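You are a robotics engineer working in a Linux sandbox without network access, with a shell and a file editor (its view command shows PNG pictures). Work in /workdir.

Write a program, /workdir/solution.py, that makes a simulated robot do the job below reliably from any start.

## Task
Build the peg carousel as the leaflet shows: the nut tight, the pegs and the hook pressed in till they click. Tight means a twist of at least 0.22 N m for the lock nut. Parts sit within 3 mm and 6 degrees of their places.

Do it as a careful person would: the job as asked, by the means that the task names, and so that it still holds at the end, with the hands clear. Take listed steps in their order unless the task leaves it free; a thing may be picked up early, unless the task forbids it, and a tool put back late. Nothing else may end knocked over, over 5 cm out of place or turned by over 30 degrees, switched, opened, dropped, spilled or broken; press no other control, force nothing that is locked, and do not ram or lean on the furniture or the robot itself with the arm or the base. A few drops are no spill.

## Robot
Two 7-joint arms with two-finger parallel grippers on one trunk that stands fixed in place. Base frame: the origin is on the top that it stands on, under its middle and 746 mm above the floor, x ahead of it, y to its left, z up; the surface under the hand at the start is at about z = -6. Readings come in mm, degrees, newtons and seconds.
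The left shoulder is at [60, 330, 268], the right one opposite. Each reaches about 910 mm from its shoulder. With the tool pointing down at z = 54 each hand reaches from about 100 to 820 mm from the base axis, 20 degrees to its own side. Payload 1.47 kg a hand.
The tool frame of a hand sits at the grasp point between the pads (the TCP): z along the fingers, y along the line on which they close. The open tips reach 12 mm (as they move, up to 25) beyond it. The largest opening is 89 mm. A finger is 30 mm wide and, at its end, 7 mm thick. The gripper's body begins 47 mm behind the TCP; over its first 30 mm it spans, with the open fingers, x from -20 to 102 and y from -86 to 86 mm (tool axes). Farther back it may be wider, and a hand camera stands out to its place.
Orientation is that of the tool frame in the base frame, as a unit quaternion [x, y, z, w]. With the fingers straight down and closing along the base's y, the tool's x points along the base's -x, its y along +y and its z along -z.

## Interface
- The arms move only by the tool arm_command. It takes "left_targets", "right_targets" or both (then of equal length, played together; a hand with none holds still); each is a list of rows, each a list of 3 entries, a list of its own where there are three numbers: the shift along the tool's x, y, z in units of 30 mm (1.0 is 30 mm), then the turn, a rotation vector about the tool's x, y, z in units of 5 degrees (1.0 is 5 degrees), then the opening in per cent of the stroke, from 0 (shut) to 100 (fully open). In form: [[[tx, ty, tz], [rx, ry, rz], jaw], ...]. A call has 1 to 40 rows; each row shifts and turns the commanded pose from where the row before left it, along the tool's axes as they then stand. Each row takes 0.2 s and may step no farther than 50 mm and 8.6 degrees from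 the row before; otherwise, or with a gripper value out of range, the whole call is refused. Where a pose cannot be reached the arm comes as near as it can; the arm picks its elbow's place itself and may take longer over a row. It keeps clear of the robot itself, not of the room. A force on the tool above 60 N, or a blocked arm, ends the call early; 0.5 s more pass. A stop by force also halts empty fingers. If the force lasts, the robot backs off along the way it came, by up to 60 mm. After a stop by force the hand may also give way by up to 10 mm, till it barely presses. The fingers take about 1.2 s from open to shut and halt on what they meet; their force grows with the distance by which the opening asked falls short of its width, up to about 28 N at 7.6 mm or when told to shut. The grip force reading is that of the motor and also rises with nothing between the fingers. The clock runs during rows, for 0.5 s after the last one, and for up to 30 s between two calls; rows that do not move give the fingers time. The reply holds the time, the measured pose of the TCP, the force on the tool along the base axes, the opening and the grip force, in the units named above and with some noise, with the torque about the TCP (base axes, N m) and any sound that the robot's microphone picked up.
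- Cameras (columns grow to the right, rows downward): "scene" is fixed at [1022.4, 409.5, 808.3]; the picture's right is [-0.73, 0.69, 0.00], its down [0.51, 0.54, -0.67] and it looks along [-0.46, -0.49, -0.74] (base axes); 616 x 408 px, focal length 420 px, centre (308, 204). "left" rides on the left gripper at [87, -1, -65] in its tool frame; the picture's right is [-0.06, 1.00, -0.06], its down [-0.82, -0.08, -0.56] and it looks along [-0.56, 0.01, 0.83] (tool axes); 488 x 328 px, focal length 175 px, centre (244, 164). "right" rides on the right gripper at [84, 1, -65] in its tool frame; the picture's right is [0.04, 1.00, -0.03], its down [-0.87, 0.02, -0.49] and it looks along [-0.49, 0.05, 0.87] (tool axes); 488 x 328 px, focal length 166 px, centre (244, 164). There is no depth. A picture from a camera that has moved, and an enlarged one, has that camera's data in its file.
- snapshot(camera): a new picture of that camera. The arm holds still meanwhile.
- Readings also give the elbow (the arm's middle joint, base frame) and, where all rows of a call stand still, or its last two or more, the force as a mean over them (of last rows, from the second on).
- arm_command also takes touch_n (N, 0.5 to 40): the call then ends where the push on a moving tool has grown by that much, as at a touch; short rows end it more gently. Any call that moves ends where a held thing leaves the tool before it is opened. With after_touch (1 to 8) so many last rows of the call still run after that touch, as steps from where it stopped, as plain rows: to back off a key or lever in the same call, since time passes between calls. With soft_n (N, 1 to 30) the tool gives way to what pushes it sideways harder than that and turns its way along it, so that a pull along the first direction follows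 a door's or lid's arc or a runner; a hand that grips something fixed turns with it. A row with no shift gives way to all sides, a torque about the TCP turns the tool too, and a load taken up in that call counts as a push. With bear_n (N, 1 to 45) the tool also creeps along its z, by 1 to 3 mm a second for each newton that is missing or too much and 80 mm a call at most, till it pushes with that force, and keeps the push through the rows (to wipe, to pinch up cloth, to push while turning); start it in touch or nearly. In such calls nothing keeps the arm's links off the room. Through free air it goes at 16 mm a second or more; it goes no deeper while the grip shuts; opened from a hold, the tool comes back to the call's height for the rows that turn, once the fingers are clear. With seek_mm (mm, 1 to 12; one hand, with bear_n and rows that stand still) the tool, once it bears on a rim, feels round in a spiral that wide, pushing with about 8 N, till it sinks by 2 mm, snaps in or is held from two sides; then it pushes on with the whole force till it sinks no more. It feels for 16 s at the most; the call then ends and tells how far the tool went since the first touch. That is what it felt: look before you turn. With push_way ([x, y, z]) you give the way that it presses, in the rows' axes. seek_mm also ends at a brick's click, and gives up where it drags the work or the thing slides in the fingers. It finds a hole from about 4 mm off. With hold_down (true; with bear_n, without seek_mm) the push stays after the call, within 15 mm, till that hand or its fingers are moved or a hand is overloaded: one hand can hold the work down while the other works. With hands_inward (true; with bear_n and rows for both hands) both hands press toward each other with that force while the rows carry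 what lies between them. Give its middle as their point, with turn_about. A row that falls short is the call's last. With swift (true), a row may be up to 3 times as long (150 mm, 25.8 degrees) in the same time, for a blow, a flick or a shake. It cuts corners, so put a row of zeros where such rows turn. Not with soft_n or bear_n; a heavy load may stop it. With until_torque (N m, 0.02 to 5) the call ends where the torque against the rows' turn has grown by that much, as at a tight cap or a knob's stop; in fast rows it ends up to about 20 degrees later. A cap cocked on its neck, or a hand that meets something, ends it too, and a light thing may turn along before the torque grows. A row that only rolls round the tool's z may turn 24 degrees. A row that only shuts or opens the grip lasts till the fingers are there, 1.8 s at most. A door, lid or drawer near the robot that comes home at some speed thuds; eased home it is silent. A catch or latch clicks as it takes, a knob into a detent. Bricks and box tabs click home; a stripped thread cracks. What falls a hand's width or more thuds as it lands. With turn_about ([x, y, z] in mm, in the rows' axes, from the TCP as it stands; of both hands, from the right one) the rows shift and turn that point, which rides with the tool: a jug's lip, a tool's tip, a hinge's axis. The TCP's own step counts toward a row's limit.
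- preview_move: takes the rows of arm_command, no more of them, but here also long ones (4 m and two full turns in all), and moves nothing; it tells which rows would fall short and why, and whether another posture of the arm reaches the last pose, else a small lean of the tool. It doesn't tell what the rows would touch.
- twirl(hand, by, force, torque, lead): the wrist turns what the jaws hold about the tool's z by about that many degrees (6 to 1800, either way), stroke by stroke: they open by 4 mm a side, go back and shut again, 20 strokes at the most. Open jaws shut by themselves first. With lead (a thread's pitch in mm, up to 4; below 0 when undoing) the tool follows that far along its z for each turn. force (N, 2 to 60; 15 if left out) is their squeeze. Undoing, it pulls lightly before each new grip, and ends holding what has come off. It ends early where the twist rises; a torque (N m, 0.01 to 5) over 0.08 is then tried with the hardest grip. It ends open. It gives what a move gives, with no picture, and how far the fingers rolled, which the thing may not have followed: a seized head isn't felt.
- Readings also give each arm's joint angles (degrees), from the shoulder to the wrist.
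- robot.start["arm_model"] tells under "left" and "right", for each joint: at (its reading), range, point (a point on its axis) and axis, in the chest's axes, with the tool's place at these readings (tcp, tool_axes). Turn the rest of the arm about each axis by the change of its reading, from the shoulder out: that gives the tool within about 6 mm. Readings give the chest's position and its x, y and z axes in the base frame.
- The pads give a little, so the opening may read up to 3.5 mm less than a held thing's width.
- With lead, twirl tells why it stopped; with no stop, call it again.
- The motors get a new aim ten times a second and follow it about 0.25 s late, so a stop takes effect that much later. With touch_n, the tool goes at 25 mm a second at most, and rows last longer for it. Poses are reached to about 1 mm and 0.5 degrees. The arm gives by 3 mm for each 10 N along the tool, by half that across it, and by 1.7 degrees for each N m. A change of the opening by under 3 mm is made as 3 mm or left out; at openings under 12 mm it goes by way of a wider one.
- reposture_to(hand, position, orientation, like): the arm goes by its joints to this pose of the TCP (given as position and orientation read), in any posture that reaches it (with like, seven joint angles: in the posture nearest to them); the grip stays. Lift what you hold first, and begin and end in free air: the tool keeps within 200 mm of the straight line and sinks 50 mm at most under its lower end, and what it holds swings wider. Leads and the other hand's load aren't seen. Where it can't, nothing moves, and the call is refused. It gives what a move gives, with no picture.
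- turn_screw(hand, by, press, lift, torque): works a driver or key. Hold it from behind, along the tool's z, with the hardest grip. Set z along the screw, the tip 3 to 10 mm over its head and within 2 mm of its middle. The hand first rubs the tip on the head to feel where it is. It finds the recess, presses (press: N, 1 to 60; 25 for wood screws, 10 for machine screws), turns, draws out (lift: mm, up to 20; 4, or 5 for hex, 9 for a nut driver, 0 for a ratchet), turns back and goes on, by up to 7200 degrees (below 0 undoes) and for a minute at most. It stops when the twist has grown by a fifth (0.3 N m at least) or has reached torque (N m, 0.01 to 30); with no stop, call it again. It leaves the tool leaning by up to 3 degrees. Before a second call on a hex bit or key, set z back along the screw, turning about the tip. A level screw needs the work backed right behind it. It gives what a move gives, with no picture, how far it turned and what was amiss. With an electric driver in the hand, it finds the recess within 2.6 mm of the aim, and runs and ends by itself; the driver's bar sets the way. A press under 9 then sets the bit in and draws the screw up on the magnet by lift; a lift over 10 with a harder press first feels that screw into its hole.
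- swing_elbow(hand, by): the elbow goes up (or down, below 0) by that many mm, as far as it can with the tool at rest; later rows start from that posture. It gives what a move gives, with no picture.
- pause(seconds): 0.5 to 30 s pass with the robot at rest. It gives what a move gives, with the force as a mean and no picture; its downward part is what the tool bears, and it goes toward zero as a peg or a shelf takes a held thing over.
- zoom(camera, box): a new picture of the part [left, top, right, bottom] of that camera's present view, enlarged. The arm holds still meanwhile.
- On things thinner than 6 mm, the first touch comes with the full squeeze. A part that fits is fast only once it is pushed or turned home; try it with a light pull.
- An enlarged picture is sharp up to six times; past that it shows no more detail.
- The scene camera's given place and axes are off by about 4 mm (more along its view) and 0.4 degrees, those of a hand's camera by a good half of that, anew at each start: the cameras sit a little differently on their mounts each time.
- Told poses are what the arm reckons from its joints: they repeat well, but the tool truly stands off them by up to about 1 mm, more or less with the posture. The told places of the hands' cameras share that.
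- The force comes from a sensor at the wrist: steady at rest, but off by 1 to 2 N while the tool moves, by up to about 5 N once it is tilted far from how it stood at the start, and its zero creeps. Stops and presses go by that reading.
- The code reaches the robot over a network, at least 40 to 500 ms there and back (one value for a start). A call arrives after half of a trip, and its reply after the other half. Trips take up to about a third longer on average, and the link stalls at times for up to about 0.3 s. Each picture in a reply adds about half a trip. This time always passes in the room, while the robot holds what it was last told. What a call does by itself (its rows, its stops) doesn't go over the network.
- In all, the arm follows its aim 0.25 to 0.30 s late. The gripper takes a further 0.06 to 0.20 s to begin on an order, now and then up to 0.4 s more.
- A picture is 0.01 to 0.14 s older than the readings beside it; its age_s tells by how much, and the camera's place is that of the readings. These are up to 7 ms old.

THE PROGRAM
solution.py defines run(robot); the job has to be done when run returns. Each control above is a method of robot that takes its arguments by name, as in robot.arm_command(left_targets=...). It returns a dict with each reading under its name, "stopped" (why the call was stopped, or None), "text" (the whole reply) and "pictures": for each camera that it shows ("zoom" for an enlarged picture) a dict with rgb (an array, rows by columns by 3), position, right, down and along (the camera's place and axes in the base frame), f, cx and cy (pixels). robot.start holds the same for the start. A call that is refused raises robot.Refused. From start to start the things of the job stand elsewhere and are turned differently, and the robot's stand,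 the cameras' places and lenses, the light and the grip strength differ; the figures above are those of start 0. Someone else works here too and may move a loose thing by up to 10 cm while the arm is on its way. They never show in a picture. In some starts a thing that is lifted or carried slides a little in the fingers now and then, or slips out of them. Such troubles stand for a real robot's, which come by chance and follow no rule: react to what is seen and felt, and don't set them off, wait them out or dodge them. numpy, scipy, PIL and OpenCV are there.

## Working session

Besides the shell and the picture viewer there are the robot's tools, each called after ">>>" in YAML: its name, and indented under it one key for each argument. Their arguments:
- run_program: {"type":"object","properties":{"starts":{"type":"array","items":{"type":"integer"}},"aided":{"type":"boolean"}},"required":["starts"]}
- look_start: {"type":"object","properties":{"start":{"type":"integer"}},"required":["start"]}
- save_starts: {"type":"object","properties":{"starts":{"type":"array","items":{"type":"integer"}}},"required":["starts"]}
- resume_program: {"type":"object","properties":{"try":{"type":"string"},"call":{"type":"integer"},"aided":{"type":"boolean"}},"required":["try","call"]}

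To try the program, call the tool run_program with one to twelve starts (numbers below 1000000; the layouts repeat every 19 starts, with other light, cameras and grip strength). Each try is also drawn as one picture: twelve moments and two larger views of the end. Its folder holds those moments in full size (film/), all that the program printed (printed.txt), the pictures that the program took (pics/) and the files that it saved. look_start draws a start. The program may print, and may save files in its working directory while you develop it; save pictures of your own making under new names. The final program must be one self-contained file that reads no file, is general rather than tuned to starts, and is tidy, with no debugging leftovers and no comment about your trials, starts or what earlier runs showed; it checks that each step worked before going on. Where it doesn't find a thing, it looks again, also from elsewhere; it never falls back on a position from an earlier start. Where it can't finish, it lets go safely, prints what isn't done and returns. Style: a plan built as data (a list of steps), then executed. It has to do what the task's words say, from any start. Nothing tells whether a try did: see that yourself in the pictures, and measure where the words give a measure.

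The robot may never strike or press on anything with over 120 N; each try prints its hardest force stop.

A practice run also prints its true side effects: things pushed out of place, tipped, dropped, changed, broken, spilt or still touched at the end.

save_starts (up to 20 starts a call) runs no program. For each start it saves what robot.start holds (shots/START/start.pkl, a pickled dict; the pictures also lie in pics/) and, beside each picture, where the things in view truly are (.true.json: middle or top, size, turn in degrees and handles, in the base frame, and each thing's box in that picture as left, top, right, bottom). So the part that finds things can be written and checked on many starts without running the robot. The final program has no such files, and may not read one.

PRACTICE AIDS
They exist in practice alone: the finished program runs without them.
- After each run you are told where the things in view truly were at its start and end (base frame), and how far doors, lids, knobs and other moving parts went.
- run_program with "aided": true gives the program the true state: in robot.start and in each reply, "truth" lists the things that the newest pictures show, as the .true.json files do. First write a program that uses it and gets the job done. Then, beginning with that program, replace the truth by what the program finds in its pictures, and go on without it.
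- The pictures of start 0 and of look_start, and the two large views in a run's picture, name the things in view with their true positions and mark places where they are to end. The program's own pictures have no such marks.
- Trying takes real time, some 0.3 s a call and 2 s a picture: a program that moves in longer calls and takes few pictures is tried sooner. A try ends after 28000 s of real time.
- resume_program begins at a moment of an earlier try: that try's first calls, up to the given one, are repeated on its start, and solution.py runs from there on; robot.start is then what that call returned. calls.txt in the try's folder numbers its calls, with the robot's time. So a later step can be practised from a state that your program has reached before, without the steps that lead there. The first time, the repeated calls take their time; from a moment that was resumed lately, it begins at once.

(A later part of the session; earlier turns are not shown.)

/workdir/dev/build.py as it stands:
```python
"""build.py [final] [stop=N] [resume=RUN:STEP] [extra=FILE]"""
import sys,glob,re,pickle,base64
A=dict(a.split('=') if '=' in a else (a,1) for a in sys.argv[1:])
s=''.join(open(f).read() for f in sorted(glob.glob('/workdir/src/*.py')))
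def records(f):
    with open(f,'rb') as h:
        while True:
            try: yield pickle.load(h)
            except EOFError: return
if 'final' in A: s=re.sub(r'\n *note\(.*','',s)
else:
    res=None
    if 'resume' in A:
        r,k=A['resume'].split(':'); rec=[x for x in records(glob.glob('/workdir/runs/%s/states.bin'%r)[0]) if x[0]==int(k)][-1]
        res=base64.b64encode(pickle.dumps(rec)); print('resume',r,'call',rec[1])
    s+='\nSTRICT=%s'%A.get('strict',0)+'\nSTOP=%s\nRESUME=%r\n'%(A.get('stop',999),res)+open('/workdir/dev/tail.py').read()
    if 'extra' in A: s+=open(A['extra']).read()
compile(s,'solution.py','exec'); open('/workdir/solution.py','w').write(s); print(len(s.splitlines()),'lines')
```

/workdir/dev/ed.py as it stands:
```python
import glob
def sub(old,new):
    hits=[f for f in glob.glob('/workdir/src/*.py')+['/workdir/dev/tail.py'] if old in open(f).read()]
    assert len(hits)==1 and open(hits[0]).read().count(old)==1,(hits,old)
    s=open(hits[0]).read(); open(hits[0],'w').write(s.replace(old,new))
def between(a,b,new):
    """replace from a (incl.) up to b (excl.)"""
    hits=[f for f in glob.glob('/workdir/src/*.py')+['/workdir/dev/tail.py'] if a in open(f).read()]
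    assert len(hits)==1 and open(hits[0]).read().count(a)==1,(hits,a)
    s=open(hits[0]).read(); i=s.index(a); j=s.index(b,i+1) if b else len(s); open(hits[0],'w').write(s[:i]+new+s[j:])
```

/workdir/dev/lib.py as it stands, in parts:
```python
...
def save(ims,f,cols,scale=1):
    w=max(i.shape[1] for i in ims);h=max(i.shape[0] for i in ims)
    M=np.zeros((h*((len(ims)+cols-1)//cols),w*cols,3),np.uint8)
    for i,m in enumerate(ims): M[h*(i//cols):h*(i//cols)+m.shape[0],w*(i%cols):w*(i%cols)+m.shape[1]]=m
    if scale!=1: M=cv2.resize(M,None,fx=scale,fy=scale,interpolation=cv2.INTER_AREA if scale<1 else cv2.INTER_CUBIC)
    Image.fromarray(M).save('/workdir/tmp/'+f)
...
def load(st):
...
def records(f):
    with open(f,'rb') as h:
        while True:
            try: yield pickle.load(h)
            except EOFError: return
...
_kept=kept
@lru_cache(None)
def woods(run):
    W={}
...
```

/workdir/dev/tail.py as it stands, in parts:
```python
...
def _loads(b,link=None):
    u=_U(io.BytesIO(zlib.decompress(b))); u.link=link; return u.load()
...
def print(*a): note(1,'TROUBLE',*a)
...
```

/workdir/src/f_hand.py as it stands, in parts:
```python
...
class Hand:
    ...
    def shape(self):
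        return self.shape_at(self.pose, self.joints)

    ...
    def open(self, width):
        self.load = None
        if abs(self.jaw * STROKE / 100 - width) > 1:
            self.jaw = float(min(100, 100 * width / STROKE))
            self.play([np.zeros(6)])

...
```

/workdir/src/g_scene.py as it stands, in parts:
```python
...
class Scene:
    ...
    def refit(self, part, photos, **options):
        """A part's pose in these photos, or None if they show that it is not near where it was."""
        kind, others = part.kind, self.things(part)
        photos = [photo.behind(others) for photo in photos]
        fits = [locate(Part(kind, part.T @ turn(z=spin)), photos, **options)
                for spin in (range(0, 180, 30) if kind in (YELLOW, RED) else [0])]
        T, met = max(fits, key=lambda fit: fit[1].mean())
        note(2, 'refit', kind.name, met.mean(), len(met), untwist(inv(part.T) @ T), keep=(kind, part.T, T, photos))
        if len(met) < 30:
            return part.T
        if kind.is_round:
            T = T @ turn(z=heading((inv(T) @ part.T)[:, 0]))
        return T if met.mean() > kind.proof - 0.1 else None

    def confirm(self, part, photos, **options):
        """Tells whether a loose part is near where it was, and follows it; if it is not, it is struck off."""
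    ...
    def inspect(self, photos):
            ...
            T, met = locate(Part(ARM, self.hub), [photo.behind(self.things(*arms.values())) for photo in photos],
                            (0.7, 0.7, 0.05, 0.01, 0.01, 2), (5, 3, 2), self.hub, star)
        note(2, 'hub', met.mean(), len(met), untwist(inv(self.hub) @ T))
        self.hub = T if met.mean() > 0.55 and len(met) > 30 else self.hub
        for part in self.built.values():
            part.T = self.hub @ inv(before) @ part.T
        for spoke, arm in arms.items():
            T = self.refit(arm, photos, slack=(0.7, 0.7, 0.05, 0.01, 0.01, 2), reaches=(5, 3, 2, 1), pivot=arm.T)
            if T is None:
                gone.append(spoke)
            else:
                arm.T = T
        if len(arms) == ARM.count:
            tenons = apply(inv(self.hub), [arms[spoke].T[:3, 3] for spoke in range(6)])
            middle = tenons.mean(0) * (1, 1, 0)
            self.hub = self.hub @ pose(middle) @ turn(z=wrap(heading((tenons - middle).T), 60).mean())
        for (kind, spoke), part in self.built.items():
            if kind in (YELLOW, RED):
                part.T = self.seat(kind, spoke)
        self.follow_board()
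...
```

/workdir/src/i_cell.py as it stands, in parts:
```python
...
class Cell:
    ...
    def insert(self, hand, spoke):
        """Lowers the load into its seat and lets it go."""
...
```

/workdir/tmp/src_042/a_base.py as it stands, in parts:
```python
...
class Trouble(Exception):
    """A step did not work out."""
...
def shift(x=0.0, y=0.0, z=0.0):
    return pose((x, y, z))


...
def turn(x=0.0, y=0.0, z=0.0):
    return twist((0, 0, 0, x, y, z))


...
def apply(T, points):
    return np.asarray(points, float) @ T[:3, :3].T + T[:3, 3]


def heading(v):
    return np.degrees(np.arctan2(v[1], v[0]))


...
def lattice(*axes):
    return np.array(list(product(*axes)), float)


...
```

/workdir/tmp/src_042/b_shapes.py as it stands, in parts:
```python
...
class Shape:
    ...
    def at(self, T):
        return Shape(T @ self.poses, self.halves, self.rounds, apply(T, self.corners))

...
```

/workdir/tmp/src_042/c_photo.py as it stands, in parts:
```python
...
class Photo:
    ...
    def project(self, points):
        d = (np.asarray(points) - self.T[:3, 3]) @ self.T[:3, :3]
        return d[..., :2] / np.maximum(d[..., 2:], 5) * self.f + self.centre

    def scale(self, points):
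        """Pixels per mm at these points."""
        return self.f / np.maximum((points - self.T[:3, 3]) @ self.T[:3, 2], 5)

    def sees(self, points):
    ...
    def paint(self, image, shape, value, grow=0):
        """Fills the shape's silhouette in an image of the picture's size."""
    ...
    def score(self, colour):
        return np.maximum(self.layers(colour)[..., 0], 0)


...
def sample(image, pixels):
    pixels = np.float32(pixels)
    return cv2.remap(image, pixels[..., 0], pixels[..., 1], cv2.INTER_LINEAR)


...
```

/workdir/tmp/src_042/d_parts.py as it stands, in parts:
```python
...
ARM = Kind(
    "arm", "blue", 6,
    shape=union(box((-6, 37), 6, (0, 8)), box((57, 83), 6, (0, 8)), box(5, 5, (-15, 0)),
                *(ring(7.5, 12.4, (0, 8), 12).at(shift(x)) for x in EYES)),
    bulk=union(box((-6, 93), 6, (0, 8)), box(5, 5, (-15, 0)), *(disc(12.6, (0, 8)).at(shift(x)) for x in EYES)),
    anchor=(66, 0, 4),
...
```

```bash
cd /workdir && export OMP_NUM_THREADS=1 OPENBLAS_NUM_THREADS=1; grep -n "class Photo" -A75 src/c_photo.py | cut -c1-150; ls -la runs/0{36,41,44}*/keeps.bin | awk '{print $5,$9}'; cat > tmp/flip.py <<'EOF'
import sys; sys.path.insert(0,'/workdir/dev')
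import lib
from lib import *
OVER=shift(z=8)@turn(x=180); TEN=lattice((-3,0,3),(-3,0,3),(-13,-10,-7))
out=[]
for run in sys.argv[1:]:
    L=[l.split() for l in open('/workdir/runs/%s/log.txt'%run)]; role={}; ins=None
    for w in L:
        if len(w)<4: continue
        if w[2]=='====': step=int(w[4])
        if w[2]=='hub': ins=w[1]
        if w[2:4]==['refit','arm'] and w[1]!=ins: role[int(w[-1][1:])]=(w[1],w[4])
    for n,(name,b) in enumerate(records('/workdir/runs/%s/keeps.bin'%run)):
        if n in role:
            kind,T0,T,photos=lib._loads(b); row=[]
            for ph in photos:
                for H in (T,T@OVER):
                    p=apply(H,TEN); s=ph.sees(p); v=sample(ph.score('blue'),[ph.project(p)])[0]
                    row.append((s,v))
            out.append((run,n,role[n],row))
        if n>max(role): break
pickle.dump(out,open('/workdir/tmp/flip.pkl','wb')); print(len(out))
EOF
time python tmp/flip.py $(cd runs; ls -d 044* 041* 036* 031*)
```

```text
15:class Photo:
16-    """A picture with its camera, its palette and the known things that may stand in the view."""
17-
18-    def __init__(self, rgb, f, centre, T, white=(255, 255, 255), wood=None, screens=NOTHING):
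19-        self.rgb, self.f, self.centre, self.T = rgb, f, np.asarray(centre) - 0.5, T
20-        self.white, self.wood, self.screens = np.float32(white), wood, screens
21-        self.size = np.array(rgb.shape[1::-1])
22-        self.scores = {}
23-
24-    def behind(self, shape):
25-        """The same photo, with one more thing that may stand in its view."""
26-        twin = copy(self)
27-        twin.screens = union(self.screens, shape)
28-        return twin
29-
30-    def project(self, points):
31-        d = (np.asarray(points) - self.T[:3, 3]) @ self.T[:3, :3]
32-        return d[..., :2] / np.maximum(d[..., 2:], 5) * self.f + self.centre
33-
34-    def scale(self, points):
35-        """Pixels per mm at these points."""
36-        return self.f / np.maximum((points - self.T[:3, 3]) @ self.T[:3, 2], 5)
37-
38-    def sees(self, points):
39-        pixels = self.project(points)
40-        seen = ((pixels > 2) & (pixels < self.size - 3)).all(1)
41-        if seen.any():
42-            drawn = self.project(self.screens.corners)
43-            near = ((drawn.min(1) < pixels[seen].max(0)) & (drawn.max(1) > pixels[seen].min(0))).all(1)
44-            seen &= ~self.screens[near].hides(points, self.T[:3, 3])
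45-        return seen
46-
47-    def at(self, image, points):
48-        """An image's values at those of the points that are in view."""
49-        return sample(image, [self.project(points)])[0, self.sees(points)]
50-
51-    def paint(self, image, shape, value, grow=0):
52-        """Fills the shape's silhouette in an image of the picture's size."""
53-        for corners in np.int32(np.clip(self.project(shape.corners), -2e4, 2e4) * 8):
54-            hull = cv2.convexHull(corners)
55-            cv2.fillConvexPoly(image, hull, value, shift=3)
56-            if grow:
57-                cv2.polylines(image, [hull], True, value, 2 * grow, shift=3)
58-        return image
59-
60-    def layers(self, colour):
61-        """Per pixel, how surely it has the colour, and a plain measure of it to place edges by."""
62-        if colour not in self.scores:
63-            self.scores.clear()
64-            rgb = cv2.GaussianBlur(self.rgb / self.white, (0, 0), 0.7)
65-            sure = np.interp(tint(np.log(rgb.clip(max=1 if colour == "pale" else 9) + 0.05), colour), *SURENESS[colour])
66-            if colour in ("red", "yellow"):
67-                like_wood = np.clip(chroma(rgb) @ self.wood / norm(self.wood) ** 2, 0, 1.25)[..., None] * self.wood
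68-                sure = np.minimum(sure, np.maximum(norm(chroma(rgb) - like_wood, axis=2) / 0.12 - 0.4, 0.28))
69-            if colour == "yellow":
70-                rgb[..., 2] *= np.exp(self.wood[1])
71-            self.scores[colour] = np.float32(np.dstack([sure, tint(rgb, colour)]))
72-        return self.scores[colour]
73-
74-    def score(self, colour):
75-        return np.maximum(self.layers(colour)[..., 0], 0)
76-
77-
78-def chroma(rgb):
79-    """The logarithms of red over green and of green over blue."""
80-    return -np.diff(np.log(rgb + 0.05))
81-
82-
83-def tint(rgb, colour):
84-    r, g, b = np.moveaxis(rgb, -1, 0)
85-    if colour == "blue":
86-        return b - r
87-    if colour == "red":
88-        return r - g - 0.8 * np.maximum(g - b, 0)
89-    return g - b - np.abs(r - g) if colour == "yellow" else g - 1.5 * np.abs(r - b)
90-
154476674 runs/036_start20/keeps.bin
158305634 runs/036_start21/keeps.bin
171313892 runs/036_start22/keeps.bin
163573731 runs/036_start24/keeps.bin
213791086 runs/036_start25/keeps.bin
213531117 runs/036_start30/keeps.bin
156588539 runs/036_start33/keeps.bin
150616298 runs/036_start34/keeps.bin
175825434 runs/036_start36/keeps.bin
167936681 runs/036_start37/keeps.bin
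165782351 runs/041_start171/keeps.bin
163698021 runs/041_start178/keeps.bin
155855268 runs/041_start24/keeps.bin
156689074 runs/041_start34/keeps.bin
80067228 runs/044_start106/keeps.bin
620109343 runs/044_start135/keeps.bin
192503249 runs/044_start182/keeps.bin
41294680 runs/044_start184/keeps.bin
792
real	0m15.958s
user	0m13.690s
sys	0m1.560s
```

```bash
cd /workdir && export OMP_NUM_THREADS=1 OPENBLAS_NUM_THREADS=1; cat > tmp/flip2.py <<'EOF'
import pickle,numpy as np
out=pickle.load(open('/workdir/tmp/flip.pkl','rb')); R=[]
for run,n,role,row in out:
    miss=[sum(((v<0.3)&s).sum() for s,v in row[k::2]) for k in (0,1)]
    R.append((miss[0]-miss[1],miss,run,n,role,len(row)//2))
R.sort(key=lambda r:-r[0])
for r in R[:28]: print(int(r[0]),[int(m) for m in r[1]],*r[2:])
print(np.percentile([r[0] for r in R],[5,25,50,75,90,95]))
print([ (int(r[0]),r[3]) for r in R if r[2]=='044_start182' and r[3] in (1,54,55,56,57,58,59,65)])
EOF
python tmp/flip2.py
```

```text
81 [81, 0] 036_start25 54 ('296', '0.40') 4
46 [46, 0] 044_start182 1 ('65', '0.75') 4
37 [37, 0] 044_start182 59 ('259', '0.74') 2
27 [27, 0] 044_start182 54 ('222', '0.89') 2
24 [24, 0] 044_start182 56 ('232', '0.89') 2
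22 [27, 5] 031_start133 39 ('203', '0.86') 2
22 [27, 5] 044_start106 50 ('291', '0.84') 2
21 [21, 0] 044_start182 57 ('235', '0.85') 1
16 [26, 10] 031_start130 36 ('177', '0.85') 2
15 [15, 0] 044_start182 55 ('226', '0.87') 2
14 [28, 14] 036_start20 36 ('197', '0.77') 2
14 [27, 13] 036_start37 35 ('182', '0.83') 2
12 [27, 15] 031_start135 34 ('171', '0.82') 2
12 [12, 0] 041_start178 47 ('207', '0.88') 2
12 [12, 0] 044_start182 58 ('246', '0.85') 2
11 [12, 1] 036_start30 13 ('135', '0.87') 4
11 [27, 16] 041_start171 36 ('216', '0.78') 2
10 [10, 0] 041_start178 48 ('210', '0.83') 1
10 [27, 17] 044_start135 33 ('171', '0.77') 2
10 [25, 15] 044_start184 36 ('193', '0.87') 2
9 [9, 0] 031_start138 48 ('236', '0.85') 4
9 [27, 18] 036_start24 49 ('215', '0.89') 2
7 [27, 20] 041_start171 10 ('100', '0.93') 1
7 [25, 18] 041_start24 49 ('194', '0.90') 2
6 [27, 21] 036_start21 35 ('169', '0.84') 2
4 [4, 0] 044_start182 11 ('109', '0.89') 2
3 [27, 24] 031_start135 33 ('161', '0.91') 1
3 [27, 24] 036_start21 34 ('160', '0.78') 1
[-59.   -27.   -24.    -6.     0.     0.45]
[(46, 1), (37, 59), (27, 54), (24, 56), (21, 57), (15, 55), (12, 58), (-3, 65)]
```

```bash
cd /workdir && export OMP_NUM_THREADS=1 OPENBLAS_NUM_THREADS=1; python - <<'EOF'
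s=open('tmp/flip.py').read()
s=s.replace("""                for H in (T,T@OVER):
                    p=apply(H,TEN); s=ph.sees(p); v=sample(ph.score('blue'),[ph.project(p)])[0]""","""                bar=ph.paint(np.zeros(ph.rgb.shape[:2],np.float32),ARM.top.at(T),1,1)
                for H in (T,T@OVER):
                    p=apply(H,TEN); s=ph.sees(p)&(sample(bar,[ph.project(p)])[0]<0.1); v=sample(ph.score('blue'),[ph.project(p)])[0]""")
open('tmp/flip.py','w').write(s)
EOF
python tmp/flip.py $(cd runs; ls -d 044* 041* 036* 031* 029* 027*); cat > tmp/flip2.py <<'EOF'
import pickle,numpy as np
out=pickle.load(open('/workdir/tmp/flip.pkl','rb')); R=[]
for run,n,role,row in out:
    miss=[int(sum(((v<0.3)&s).sum() for s,v in row[k::2])) for k in (0,1)]; hit=[int(sum(((v>=0.3)&s).sum() for s,v in row[k::2])) for k in (0,1)]
    R.append((miss[0]-hit[0]+hit[1]-miss[1],'this +%d -%d other +%d -%d'%(hit[0],miss[0],hit[1],miss[1]),run,n,role,len(row)//2))
R.sort(key=lambda r:-r[0])
for r in R[:30]: print(*r)
print(np.percentile([r[0] for r in R],[5,25,50,75,90,95]))
EOF
python tmp/flip2.py
cat > tmp/flip3.py <<'EOF'
import sys; sys.path.insert(0,'/workdir/dev')
import lib
from lib import *
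ims=[]
for a in sys.argv[1:]:
    run,n=a.split(':'); kind,T0,T,photos=lib._loads(next(islice(records('/workdir/runs/%s/keeps.bin'%run),int(n),None))[1])
    for ph in photos[:2]:
        c=apply(T,(0,0,0)); k=250/60/ph.scale(c); u=ph.project(c); M=np.array([[k,0,125-k*u[0]],[0,k,125-k*u[1]]]); im=cv2.warpAffine(ph.rgb,M,(250,250),flags=cv2.INTER_CUBIC)
        for p in ph.project(apply(T,lattice((-3,3),(-3,3),(-13,-7))))*k+M[:,2]: cv2.circle(im,np.int32(p),1,(0,255,0),-1)
        cv2.putText(im,a,(2,14),0,.45,(255,0,255),1); ims.append(im)
save(ims,'a.png',6)
EOF
python tmp/flip3.py 044_start182:54 044_start182:58 044_start182:59 031_start133:39 044_start106:50 041_start178:47 031_start130:36 036_start20:36 031_start138:48
```

```text
1325
85 this +0 -31 other +54 -0 044_start182 1 ('65', '0.75') 4
60 this +0 -66 other +0 -6 029_start101 49 ('247', '0.35') 4
54 this +0 -27 other +27 -0 044_start182 54 ('222', '0.89') 2
53 this +0 -53 other +0 -0 036_start25 54 ('296', '0.40') 4
46 this +0 -0 other +48 -2 036_start20 49 ('225', '0.87') 2
41 this +0 -20 other +21 -0 044_start182 56 ('232', '0.89') 2
40 this +0 -0 other +44 -4 036_start30 103 ('416', '0.91') 2
37 this +0 -0 other +44 -7 027_start58 51 ('265', '0.93') 2
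37 this +0 -0 other +44 -7 031_start134 50 ('228', '0.87') 2
36 this +0 -0 other +42 -6 027_start88 48 ('201', '0.93') 2
36 this +0 -36 other +0 -0 044_start182 59 ('259', '0.74') 2
34 this +0 -10 other +24 -0 044_start182 55 ('226', '0.87') 2
33 this +0 -0 other +42 -9 029_start101 91 ('406', '0.90') 2
27 this +0 -0 other +27 -0 027_start58 41 ('227', '0.94') 2
27 this +0 -0 other +27 -0 027_start86 46 ('183', '0.90') 2
27 this +0 -0 other +27 -0 036_start36 42 ('195', '0.86') 2
26 this +0 -0 other +26 -0 027_start75 40 ('187', '0.95') 2
26 this +0 -0 other +26 -0 027_start93 42 ('177', '0.94') 2
25 this +0 -0 other +50 -25 029_start111 2 ('65', '0.87') 4
25 this +0 -0 other +26 -1 029_start113 41 ('185', '0.87') 2
25 this +0 -0 other +26 -1 031_start131 42 ('177', '0.77') 2
25 this +0 -0 other +25 -0 036_start30 91 ('358', '0.94') 2
25 this +0 -0 other +25 -0 044_start182 48 ('217', '0.90') 2
24 this +0 -24 other +0 -0 029_start102 50 ('255', '0.00') 2
21 this +0 -0 other +24 -3 031_start136 79 ('269', '0.95') 2
19 this +0 -0 other +35 -16 044_start106 63 ('326', '0.91') 2
18 this +0 -18 other +0 -0 044_start182 57 ('235', '0.85') 1
17 this +0 -0 other +45 -28 027_start92 2 ('65', '0.87') 4
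17 this +2 -1 other +21 -3 036_start33 47 ('240', '0.90') 2
17 this +0 -0 other +34 -17 044_start135 45 ('191', '0.93') 2
[-67.8 -45.  -24.   -9.    0.    7. ]
```

View /workdir/tmp/a.png

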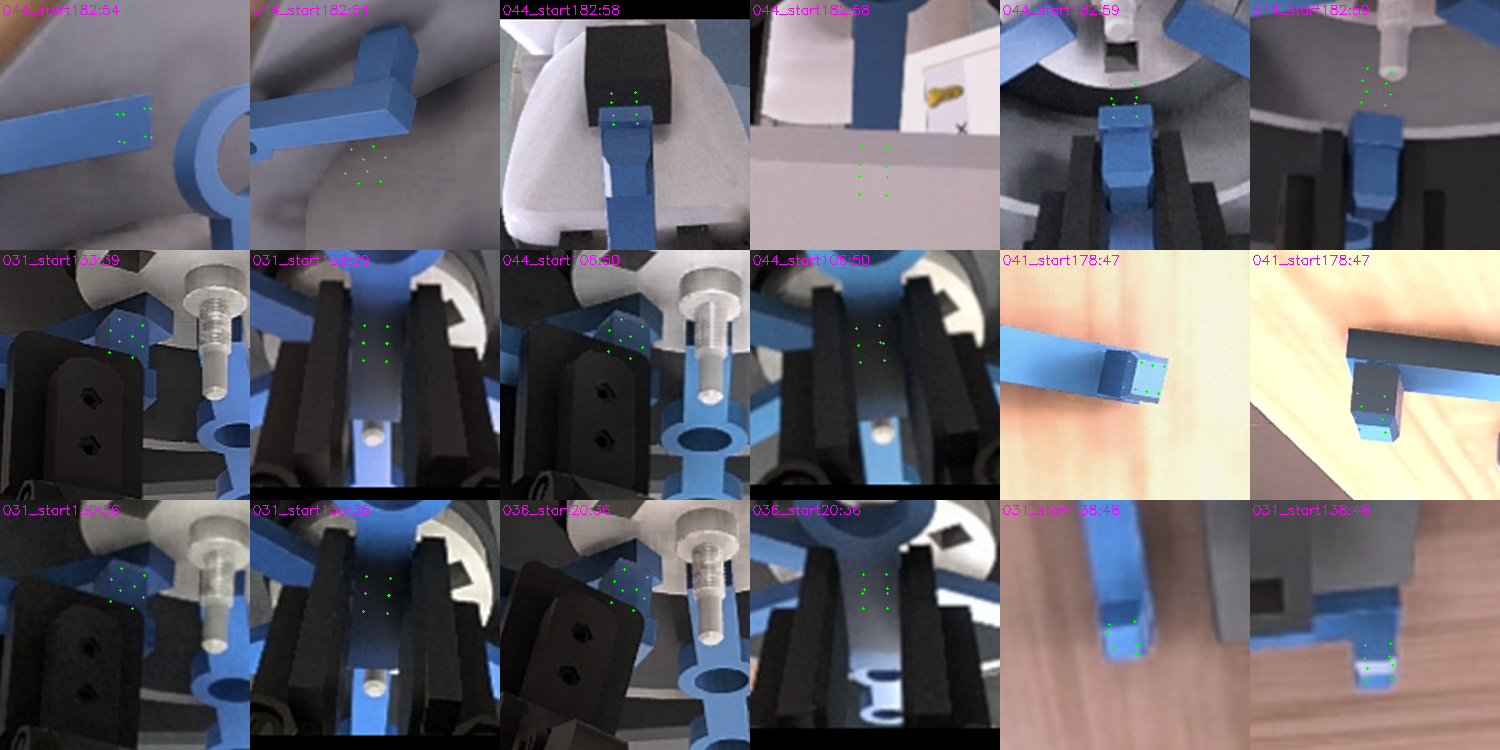

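```bash
cd /workdir && export OMP_NUM_THREADS=1 OPENBLAS_NUM_THREADS=1; sed -i 's/R.append((miss\[0\]-hit\[0\]+hit\[1\]-miss\[1\],/R.append((miss[0]-hit[0],/; s/R\[:30\]/R[:22]/' tmp/flip2.py; python tmp/flip2.py; grep -E "try arm|survey" runs/044_start135/log.txt | awk '$2>246 && $2<=325' | cut -c1-110; awk '$2>=246 && $2<=256' runs/044_start135/log.txt | grep -v refit| sed 's/J \[[^]]*\]//' | cut -c1-170
```

```text
66 this +0 -66 other +0 -6 029_start101 49 ('247', '0.35') 4
53 this +0 -53 other +0 -0 036_start25 54 ('296', '0.40') 4
36 this +0 -36 other +0 -0 044_start182 59 ('259', '0.74') 2
31 this +0 -31 other +54 -0 044_start182 1 ('65', '0.75') 4
27 this +0 -27 other +27 -0 044_start182 54 ('222', '0.89') 2
24 this +0 -24 other +0 -0 029_start102 50 ('255', '0.00') 2
20 this +0 -20 other +21 -0 044_start182 56 ('232', '0.89') 2
18 this +0 -18 other +0 -15 036_start24 49 ('215', '0.89') 2
18 this +0 -18 other +0 -0 044_start182 57 ('235', '0.85') 1
14 this +2 -16 other +0 -17 041_start24 49 ('194', '0.90') 2
12 this +0 -12 other +0 -18 031_start136 24 ('130', '0.00') 2
10 this +2 -12 other +0 -27 036_start30 62 ('250', '0.86') 2
10 this +0 -10 other +24 -0 044_start182 55 ('226', '0.87') 2
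8 this +0 -8 other +0 -19 036_start30 12 ('125', '0.00') 2
6 this +0 -6 other +0 -0 044_start182 58 ('246', '0.85') 2
4 this +4 -8 other +0 -0 041_start178 48 ('210', '0.83') 1
3 this +0 -3 other +0 -26 029_start118 49 ('199', '0.00') 2
2 this +3 -5 other +0 -25 027_start58 34 ('204', '0.92') 2
2 this +0 -2 other +0 -0 036_start34 15 ('116', '0.91') 1
1 this +13 -14 other +0 -27 044_start182 5 ('84', '0.27') 2
1 this +0 -1 other +0 -0 044_start184 10 ('101', '0.97') 1
0 this +0 -0 other +0 -47 027_start58 1 ('65', '0.92') 4
[-38. -24.   0.   0.   0.   0.]
 619  265   survey ((-140, 140), (-140, 140)) #73
 621  265     try arm 0.60 [-125.0 136.0 -55.0] 4 0.15 394
 621  265     try arm 0.48 [-116.0 124.0 -34.0] 5 0.39 648
 622  265     try arm 0.47 [-134.0 64.0 -46.0] 3 0.20 775
 623  265     try arm 0.34 [-125.0 46.0 -31.0] 11 0.15 704
 644  273   survey ((140, 360), (-110, 30)) #81
 644  273     try arm 0.02 [269.0 -110.0 11.0] 0 0.00 1
 644  273     try arm 0.01 [284.0 -89.0 -13.0] 0 0.00 1
 644  273     try arm 0.01 [305.0 -62.0 -43.0] 0 0.00 1
 672  283   survey ((140, 360), (40, 210)) #87
 673  283     try arm 0.13 [323.0 136.0 47.0] 10 0.25 420
 673  283     try arm 0.13 [332.0 46.0 17.0] 7 0.11 494
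 673  283     try arm 0.12 [320.0 103.0 41.0] 9 0.14 457
 674  283     try arm 0.12 [317.0 166.0 47.0] 7 0.34 252
 704  303   survey ((-30, 420), (-205, 240)) #101
 707  303     try arm 0.24 [-27.0 98.0 47.0] 9 0.15 327
 708  303     try arm 0.24 [3.00 161.0 -7.00] 11 0.27 846
 709  303     try arm 0.23 [-24.0 158.0 -13.0] 11 0.27 846
 709  303     try arm 0.22 [30.0 167.0 2.00] 9 0.26 992
 749  325   survey ((-460, 30), (-205, 240)) #103
 752  325     try arm 0.31 [-133.0 128.0 -55.0] 5 0.45 1056
 753  325     try arm 0.30 [-130.0 65.0 -46.0] 7 0.24 1076
 754  325     try arm 0.26 [-169.0 20.0 -16.0] 5 0.16 1007
 754  325     try arm 0.27 [-169.0 107.0 -19.0] 5 0.11 1016
 578  246     hub 0.77 1605 [0.41 0.96 -0.00 -0.00 0.00 0.07]
 579  246   
 579  246   TROUBLE set the lock nut on: an arm has left its socket
 582  247       arm_co l 1  [516.5 150.9 161.4] F [0.10 0.00 -0.40] Tz 0.01 w 35.50   
 585  248       repost l 0  [380.8 37.9 161.1] F [0.10 -0.30 -0.30] Tz 0.01 w 35.50   
 587  249       arm_co l 2  [380.9 37.9 116.7] F [0.60 -0.10 -0.40] Tz 0.01 w 35.50   
 592  250       arm_co l 2 {'touch_n': 3} [381.3 39.0 60.4] F [0.10 0.10 -0.30] Tz 0.00 w 35.50  stopped in row 2 (left hand): the force on the tool changed by as much as
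 594  251       arm_co l 1  [381.4 38.8 60.5] F [0.20 0.00 -0.20] Tz 0.01 w 51.70   
 596  252       arm_co l 2 {'touch_n': 14} [380.4 37.9 116.8] F [0.20 -0.30 -0.10] Tz 0.00 w 51.70   
 599  253       repost l 0  [570.0 447.4 333.6] F [-1.20 -1.50 0.00] Tz 0.08 w 51.70   
 602  256       arm_co l 1  [570.2 447.4 333.1] F [-1.20 -1.20 -0.50] Tz 0.08 w 88.70   
```

```bash
cd /workdir && export OMP_NUM_THREADS=1 OPENBLAS_NUM_THREADS=1; cat > tmp/e6.py <<'EOF'
import sys; sys.path.insert(0,'/workdir/dev')
from ed import *
sub('''@lru_cache(None)
def templates(''','''def by_its_tenon(T, photos):
    """An arm's pose, turned over if its tenon shows on the other face: the outline as a whole hardly tells which."""
    poses, votes = (T, T @ shift(z=8) @ turn(x=180)), np.zeros(2)
    tenon = lattice((-3, 0, 3), (-3, 0, 3), (-13, -10, -7))
    for photo in photos:
        image = photo.paint(np.sign(photo.score(ARM.colour) - 0.3), ARM.top.at(T), 0, 1)
        votes += [photo.at(image, apply(either, tenon)).sum() for either in poses]
    return poses[int(votes[0] < min(-5, votes[1] - 20))]


@lru_cache(None)
def templates(''')
sub('''            T = T @ turn(z=heading((inv(T) @ part.T)[:, 0]))
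''','''            T = T @ turn(z=heading((inv(T) @ part.T)[:, 0]))
        if kind is ARM and not part.racked:
            T = by_its_tenon(T, photos)
''')
sub('''        if T is None:
            raise Trouble(f"the {load.kind.name} does not lie in the fingers as it was taken")
        load.T = inv(tool) @ T
''','''        taken, load.T = load.T, load.T if T is None else inv(tool) @ T
        if T is None or load.T[:, 2] @ taken[:, 2] < 0:
            raise Trouble(f"the {load.kind.name} does not lie in the fingers as it was taken")
''')
EOF
python tmp/e6.py
cat > tmp/flip4.py <<'EOF'
import sys; sys.path.insert(0,'/workdir/dev')
import lib
from lib import *
N=0
for run in sys.argv[1:]:
    if not os.path.exists('/workdir/runs/%s/keeps.bin'%run): continue
    L=[l.split() for l in open('/workdir/runs/%s/log.txt'%run)]; role={}; ins=None
    for w in L:
        if len(w)<4: continue
        if w[2]=='hub': ins=w[1]
        if w[2:4]==['refit','arm'] and w[1]!=ins and float(w[4])>0.5 and w[-1][0]=='#': role[int(w[-1][1:])]=(w[1],w[4])
    if not role: continue
    for n,(name,b) in enumerate(records('/workdir/runs/%s/keeps.bin'%run)):
        if n in role:
            kind,T0,T,photos=lib._loads(b); N+=1
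            if by_its_tenon(T,photos) is not T: print(run,n,role[n])
        if n>max(role): break
print(N)
EOF
python tmp/flip4.py $(cd runs; ls -d 02[0-9]* 03* 04*); echo; grep -h "take arm" runs/02[0-9]*/log.txt runs/03*/log.txt runs/04*/log.txt | grep truth | sed 's/.*truth \[//; s/\]//' | awk '{d=sqrt($1*$1+$2*$2+$3*$3); n++; if(d>4) print d}END{print n}' | tr '\n' ' '; echo; grep -H "take .* peg" runs/02[7-9]*/log.txt runs/03*/log.txt runs/04*/log.txt | grep truth | sed 's/:.*truth \[/ /; s/\]//' | awk '{d=sqrt($4*$4+$2*$2+$3*$3); n++; if(d>4) print $1,d}END{print n}' | tr '\n' ' '
```

```text
044_start182 1 ('65', '0.75')
044_start182 54 ('222', '0.89')
044_start182 55 ('226', '0.87')
044_start182 56 ('232', '0.89')
044_start182 59 ('259', '0.74')
10222

15.2842 569 
runs/027_start58/log.txt 41.9111 runs/027_start58/log.txt 54.4277 runs/027_start58/log.txt 116.207 runs/027_start58/log.txt 67.1545 runs/027_start59/log.txt 176.752 runs/027_start59/log.txt 142.412 runs/027_start63/log.txt 45.575 runs/027_start63/log.txt 65.84 runs/027_start71/log.txt 53.5304 runs/027_start71/log.txt 110.731 runs/027_start71/log.txt 48.1504 runs/027_start75/log.txt 100.815 runs/027_start75/log.txt 66.7118 runs/027_start83/log.txt 113.363 runs/027_start83/log.txt 106.99 runs/027_start83/log.txt 232.853 runs/027_start83/log.txt 83.3649 runs/027_start86/log.txt 66.3435 runs/027_start86/log.txt 105.747 runs/027_start88/log.txt 175.958 runs/027_start88/log.txt 233.373 runs/027_start92/log.txt 128.213 runs/027_start92/log.txt 66.0009 runs/027_start93/log.txt 141.161 runs/027_start93/log.txt 128.917 runs/029_start101/log.txt 47.3189 runs/029_start101/log.txt 65.4869 runs/029_start102/log.txt 115.462 runs/029_start102/log.txt 229.425 runs/029_start102/log.txt 87.3137 runs/029_start106/log.txt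 7.68878 runs/029_start106/log.txt 6.78941 runs/029_start106/log.txt 48.3377 runs/029_start106/log.txt 93.3207 runs/029_start106/log.txt 45.5882 runs/029_start110/log.txt 135.185 runs/029_start110/log.txt 133.137 runs/029_start111/log.txt 128.514 runs/029_start111/log.txt 66.984 runs/029_start113/log.txt 85.4564 runs/029_start113/log.txt 93.643 runs/029_start113/log.txt 66.1585 runs/029_start114/log.txt 46.4538 runs/029_start114/log.txt 45.5928 runs/029_start116/log.txt 175.919 runs/029_start116/log.txt 143.349 runs/029_start117/log.txt 47.7902 runs/029_start117/log.txt 134.097 runs/029_start118/log.txt 96.1969 runs/029_start118/log.txt 48.1836 runs/031_start129/log.txt 135.919 runs/031_start129/log.txt 133.155 runs/031_start130/log.txt 128.94 runs/031_start130/log.txt 66.3495 runs/031_start131/log.txt 141.74 runs/031_start131/log.txt 129.908 runs/031_start132/log.txt 88.8755 runs/031_start132/log.txt 66.4709 runs/031_start133/log.txt 45.6996 runs/031_start133/log.txt 46.3483 runs/031_start134/log.txt 41.7784 runs/031_start134/log.txt 45.4571 runs/031_start134/log.txt 127.55 runs/031_start134/log.txt 67.2118 runs/031_start135/log.txt 175.154 runs/031_start135/log.txt 142.321 runs/031_start136/log.txt 48.6531 runs/031_start136/log.txt 133.948 runs/031_start137/log.txt 95.6779 runs/031_start137/log.txt 47.5562 runs/031_start138/log.txt 55.0259 runs/031_start138/log.txt 185.587 runs/036_start20/log.txt 106.958 runs/036_start20/log.txt 73.167 runs/036_start20/log.txt 65.1562 runs/036_start21/log.txt 174.947 runs/036_start21/log.txt 140.632 runs/036_start22/log.txt 47.704 runs/036_start22/log.txt 134.296 runs/036_start24/log.txt 55.5314 runs/036_start24/log.txt 185.805 runs/036_start25/log.txt 45.0409 runs/036_start25/log.txt 67.846 runs/036_start30/log.txt 48.5393 runs/036_start30/log.txt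 107.762 runs/036_start30/log.txt 46.4943 runs/036_start33/log.txt 53.8476 runs/036_start33/log.txt 107.656 runs/036_start33/log.txt 48.0825 runs/036_start34/log.txt 135.506 runs/036_start34/log.txt 132.717 runs/036_start36/log.txt 139.047 runs/036_start36/log.txt 130.307 runs/036_start37/log.txt 100.127 runs/036_start37/log.txt 65.6777 runs/041_start171/log.txt 47.9246 runs/041_start171/log.txt 240.537 runs/041_start178/log.txt 113.414 runs/041_start178/log.txt 231.685 runs/041_start178/log.txt 84.7557 runs/041_start24/log.txt 55.3617 runs/041_start24/log.txt 103.897 runs/041_start34/log.txt 135.615 runs/041_start34/log.txt 137.773 611 
```

```bash
cd /workdir && rm -f runs/044_start135/keeps.bin && df -h . | tail -1 && cp -r src tmp/src_045 && python dev/build.py
```

```text
/dev/vda        252G   26G   56G  32% /
2417 lines
```

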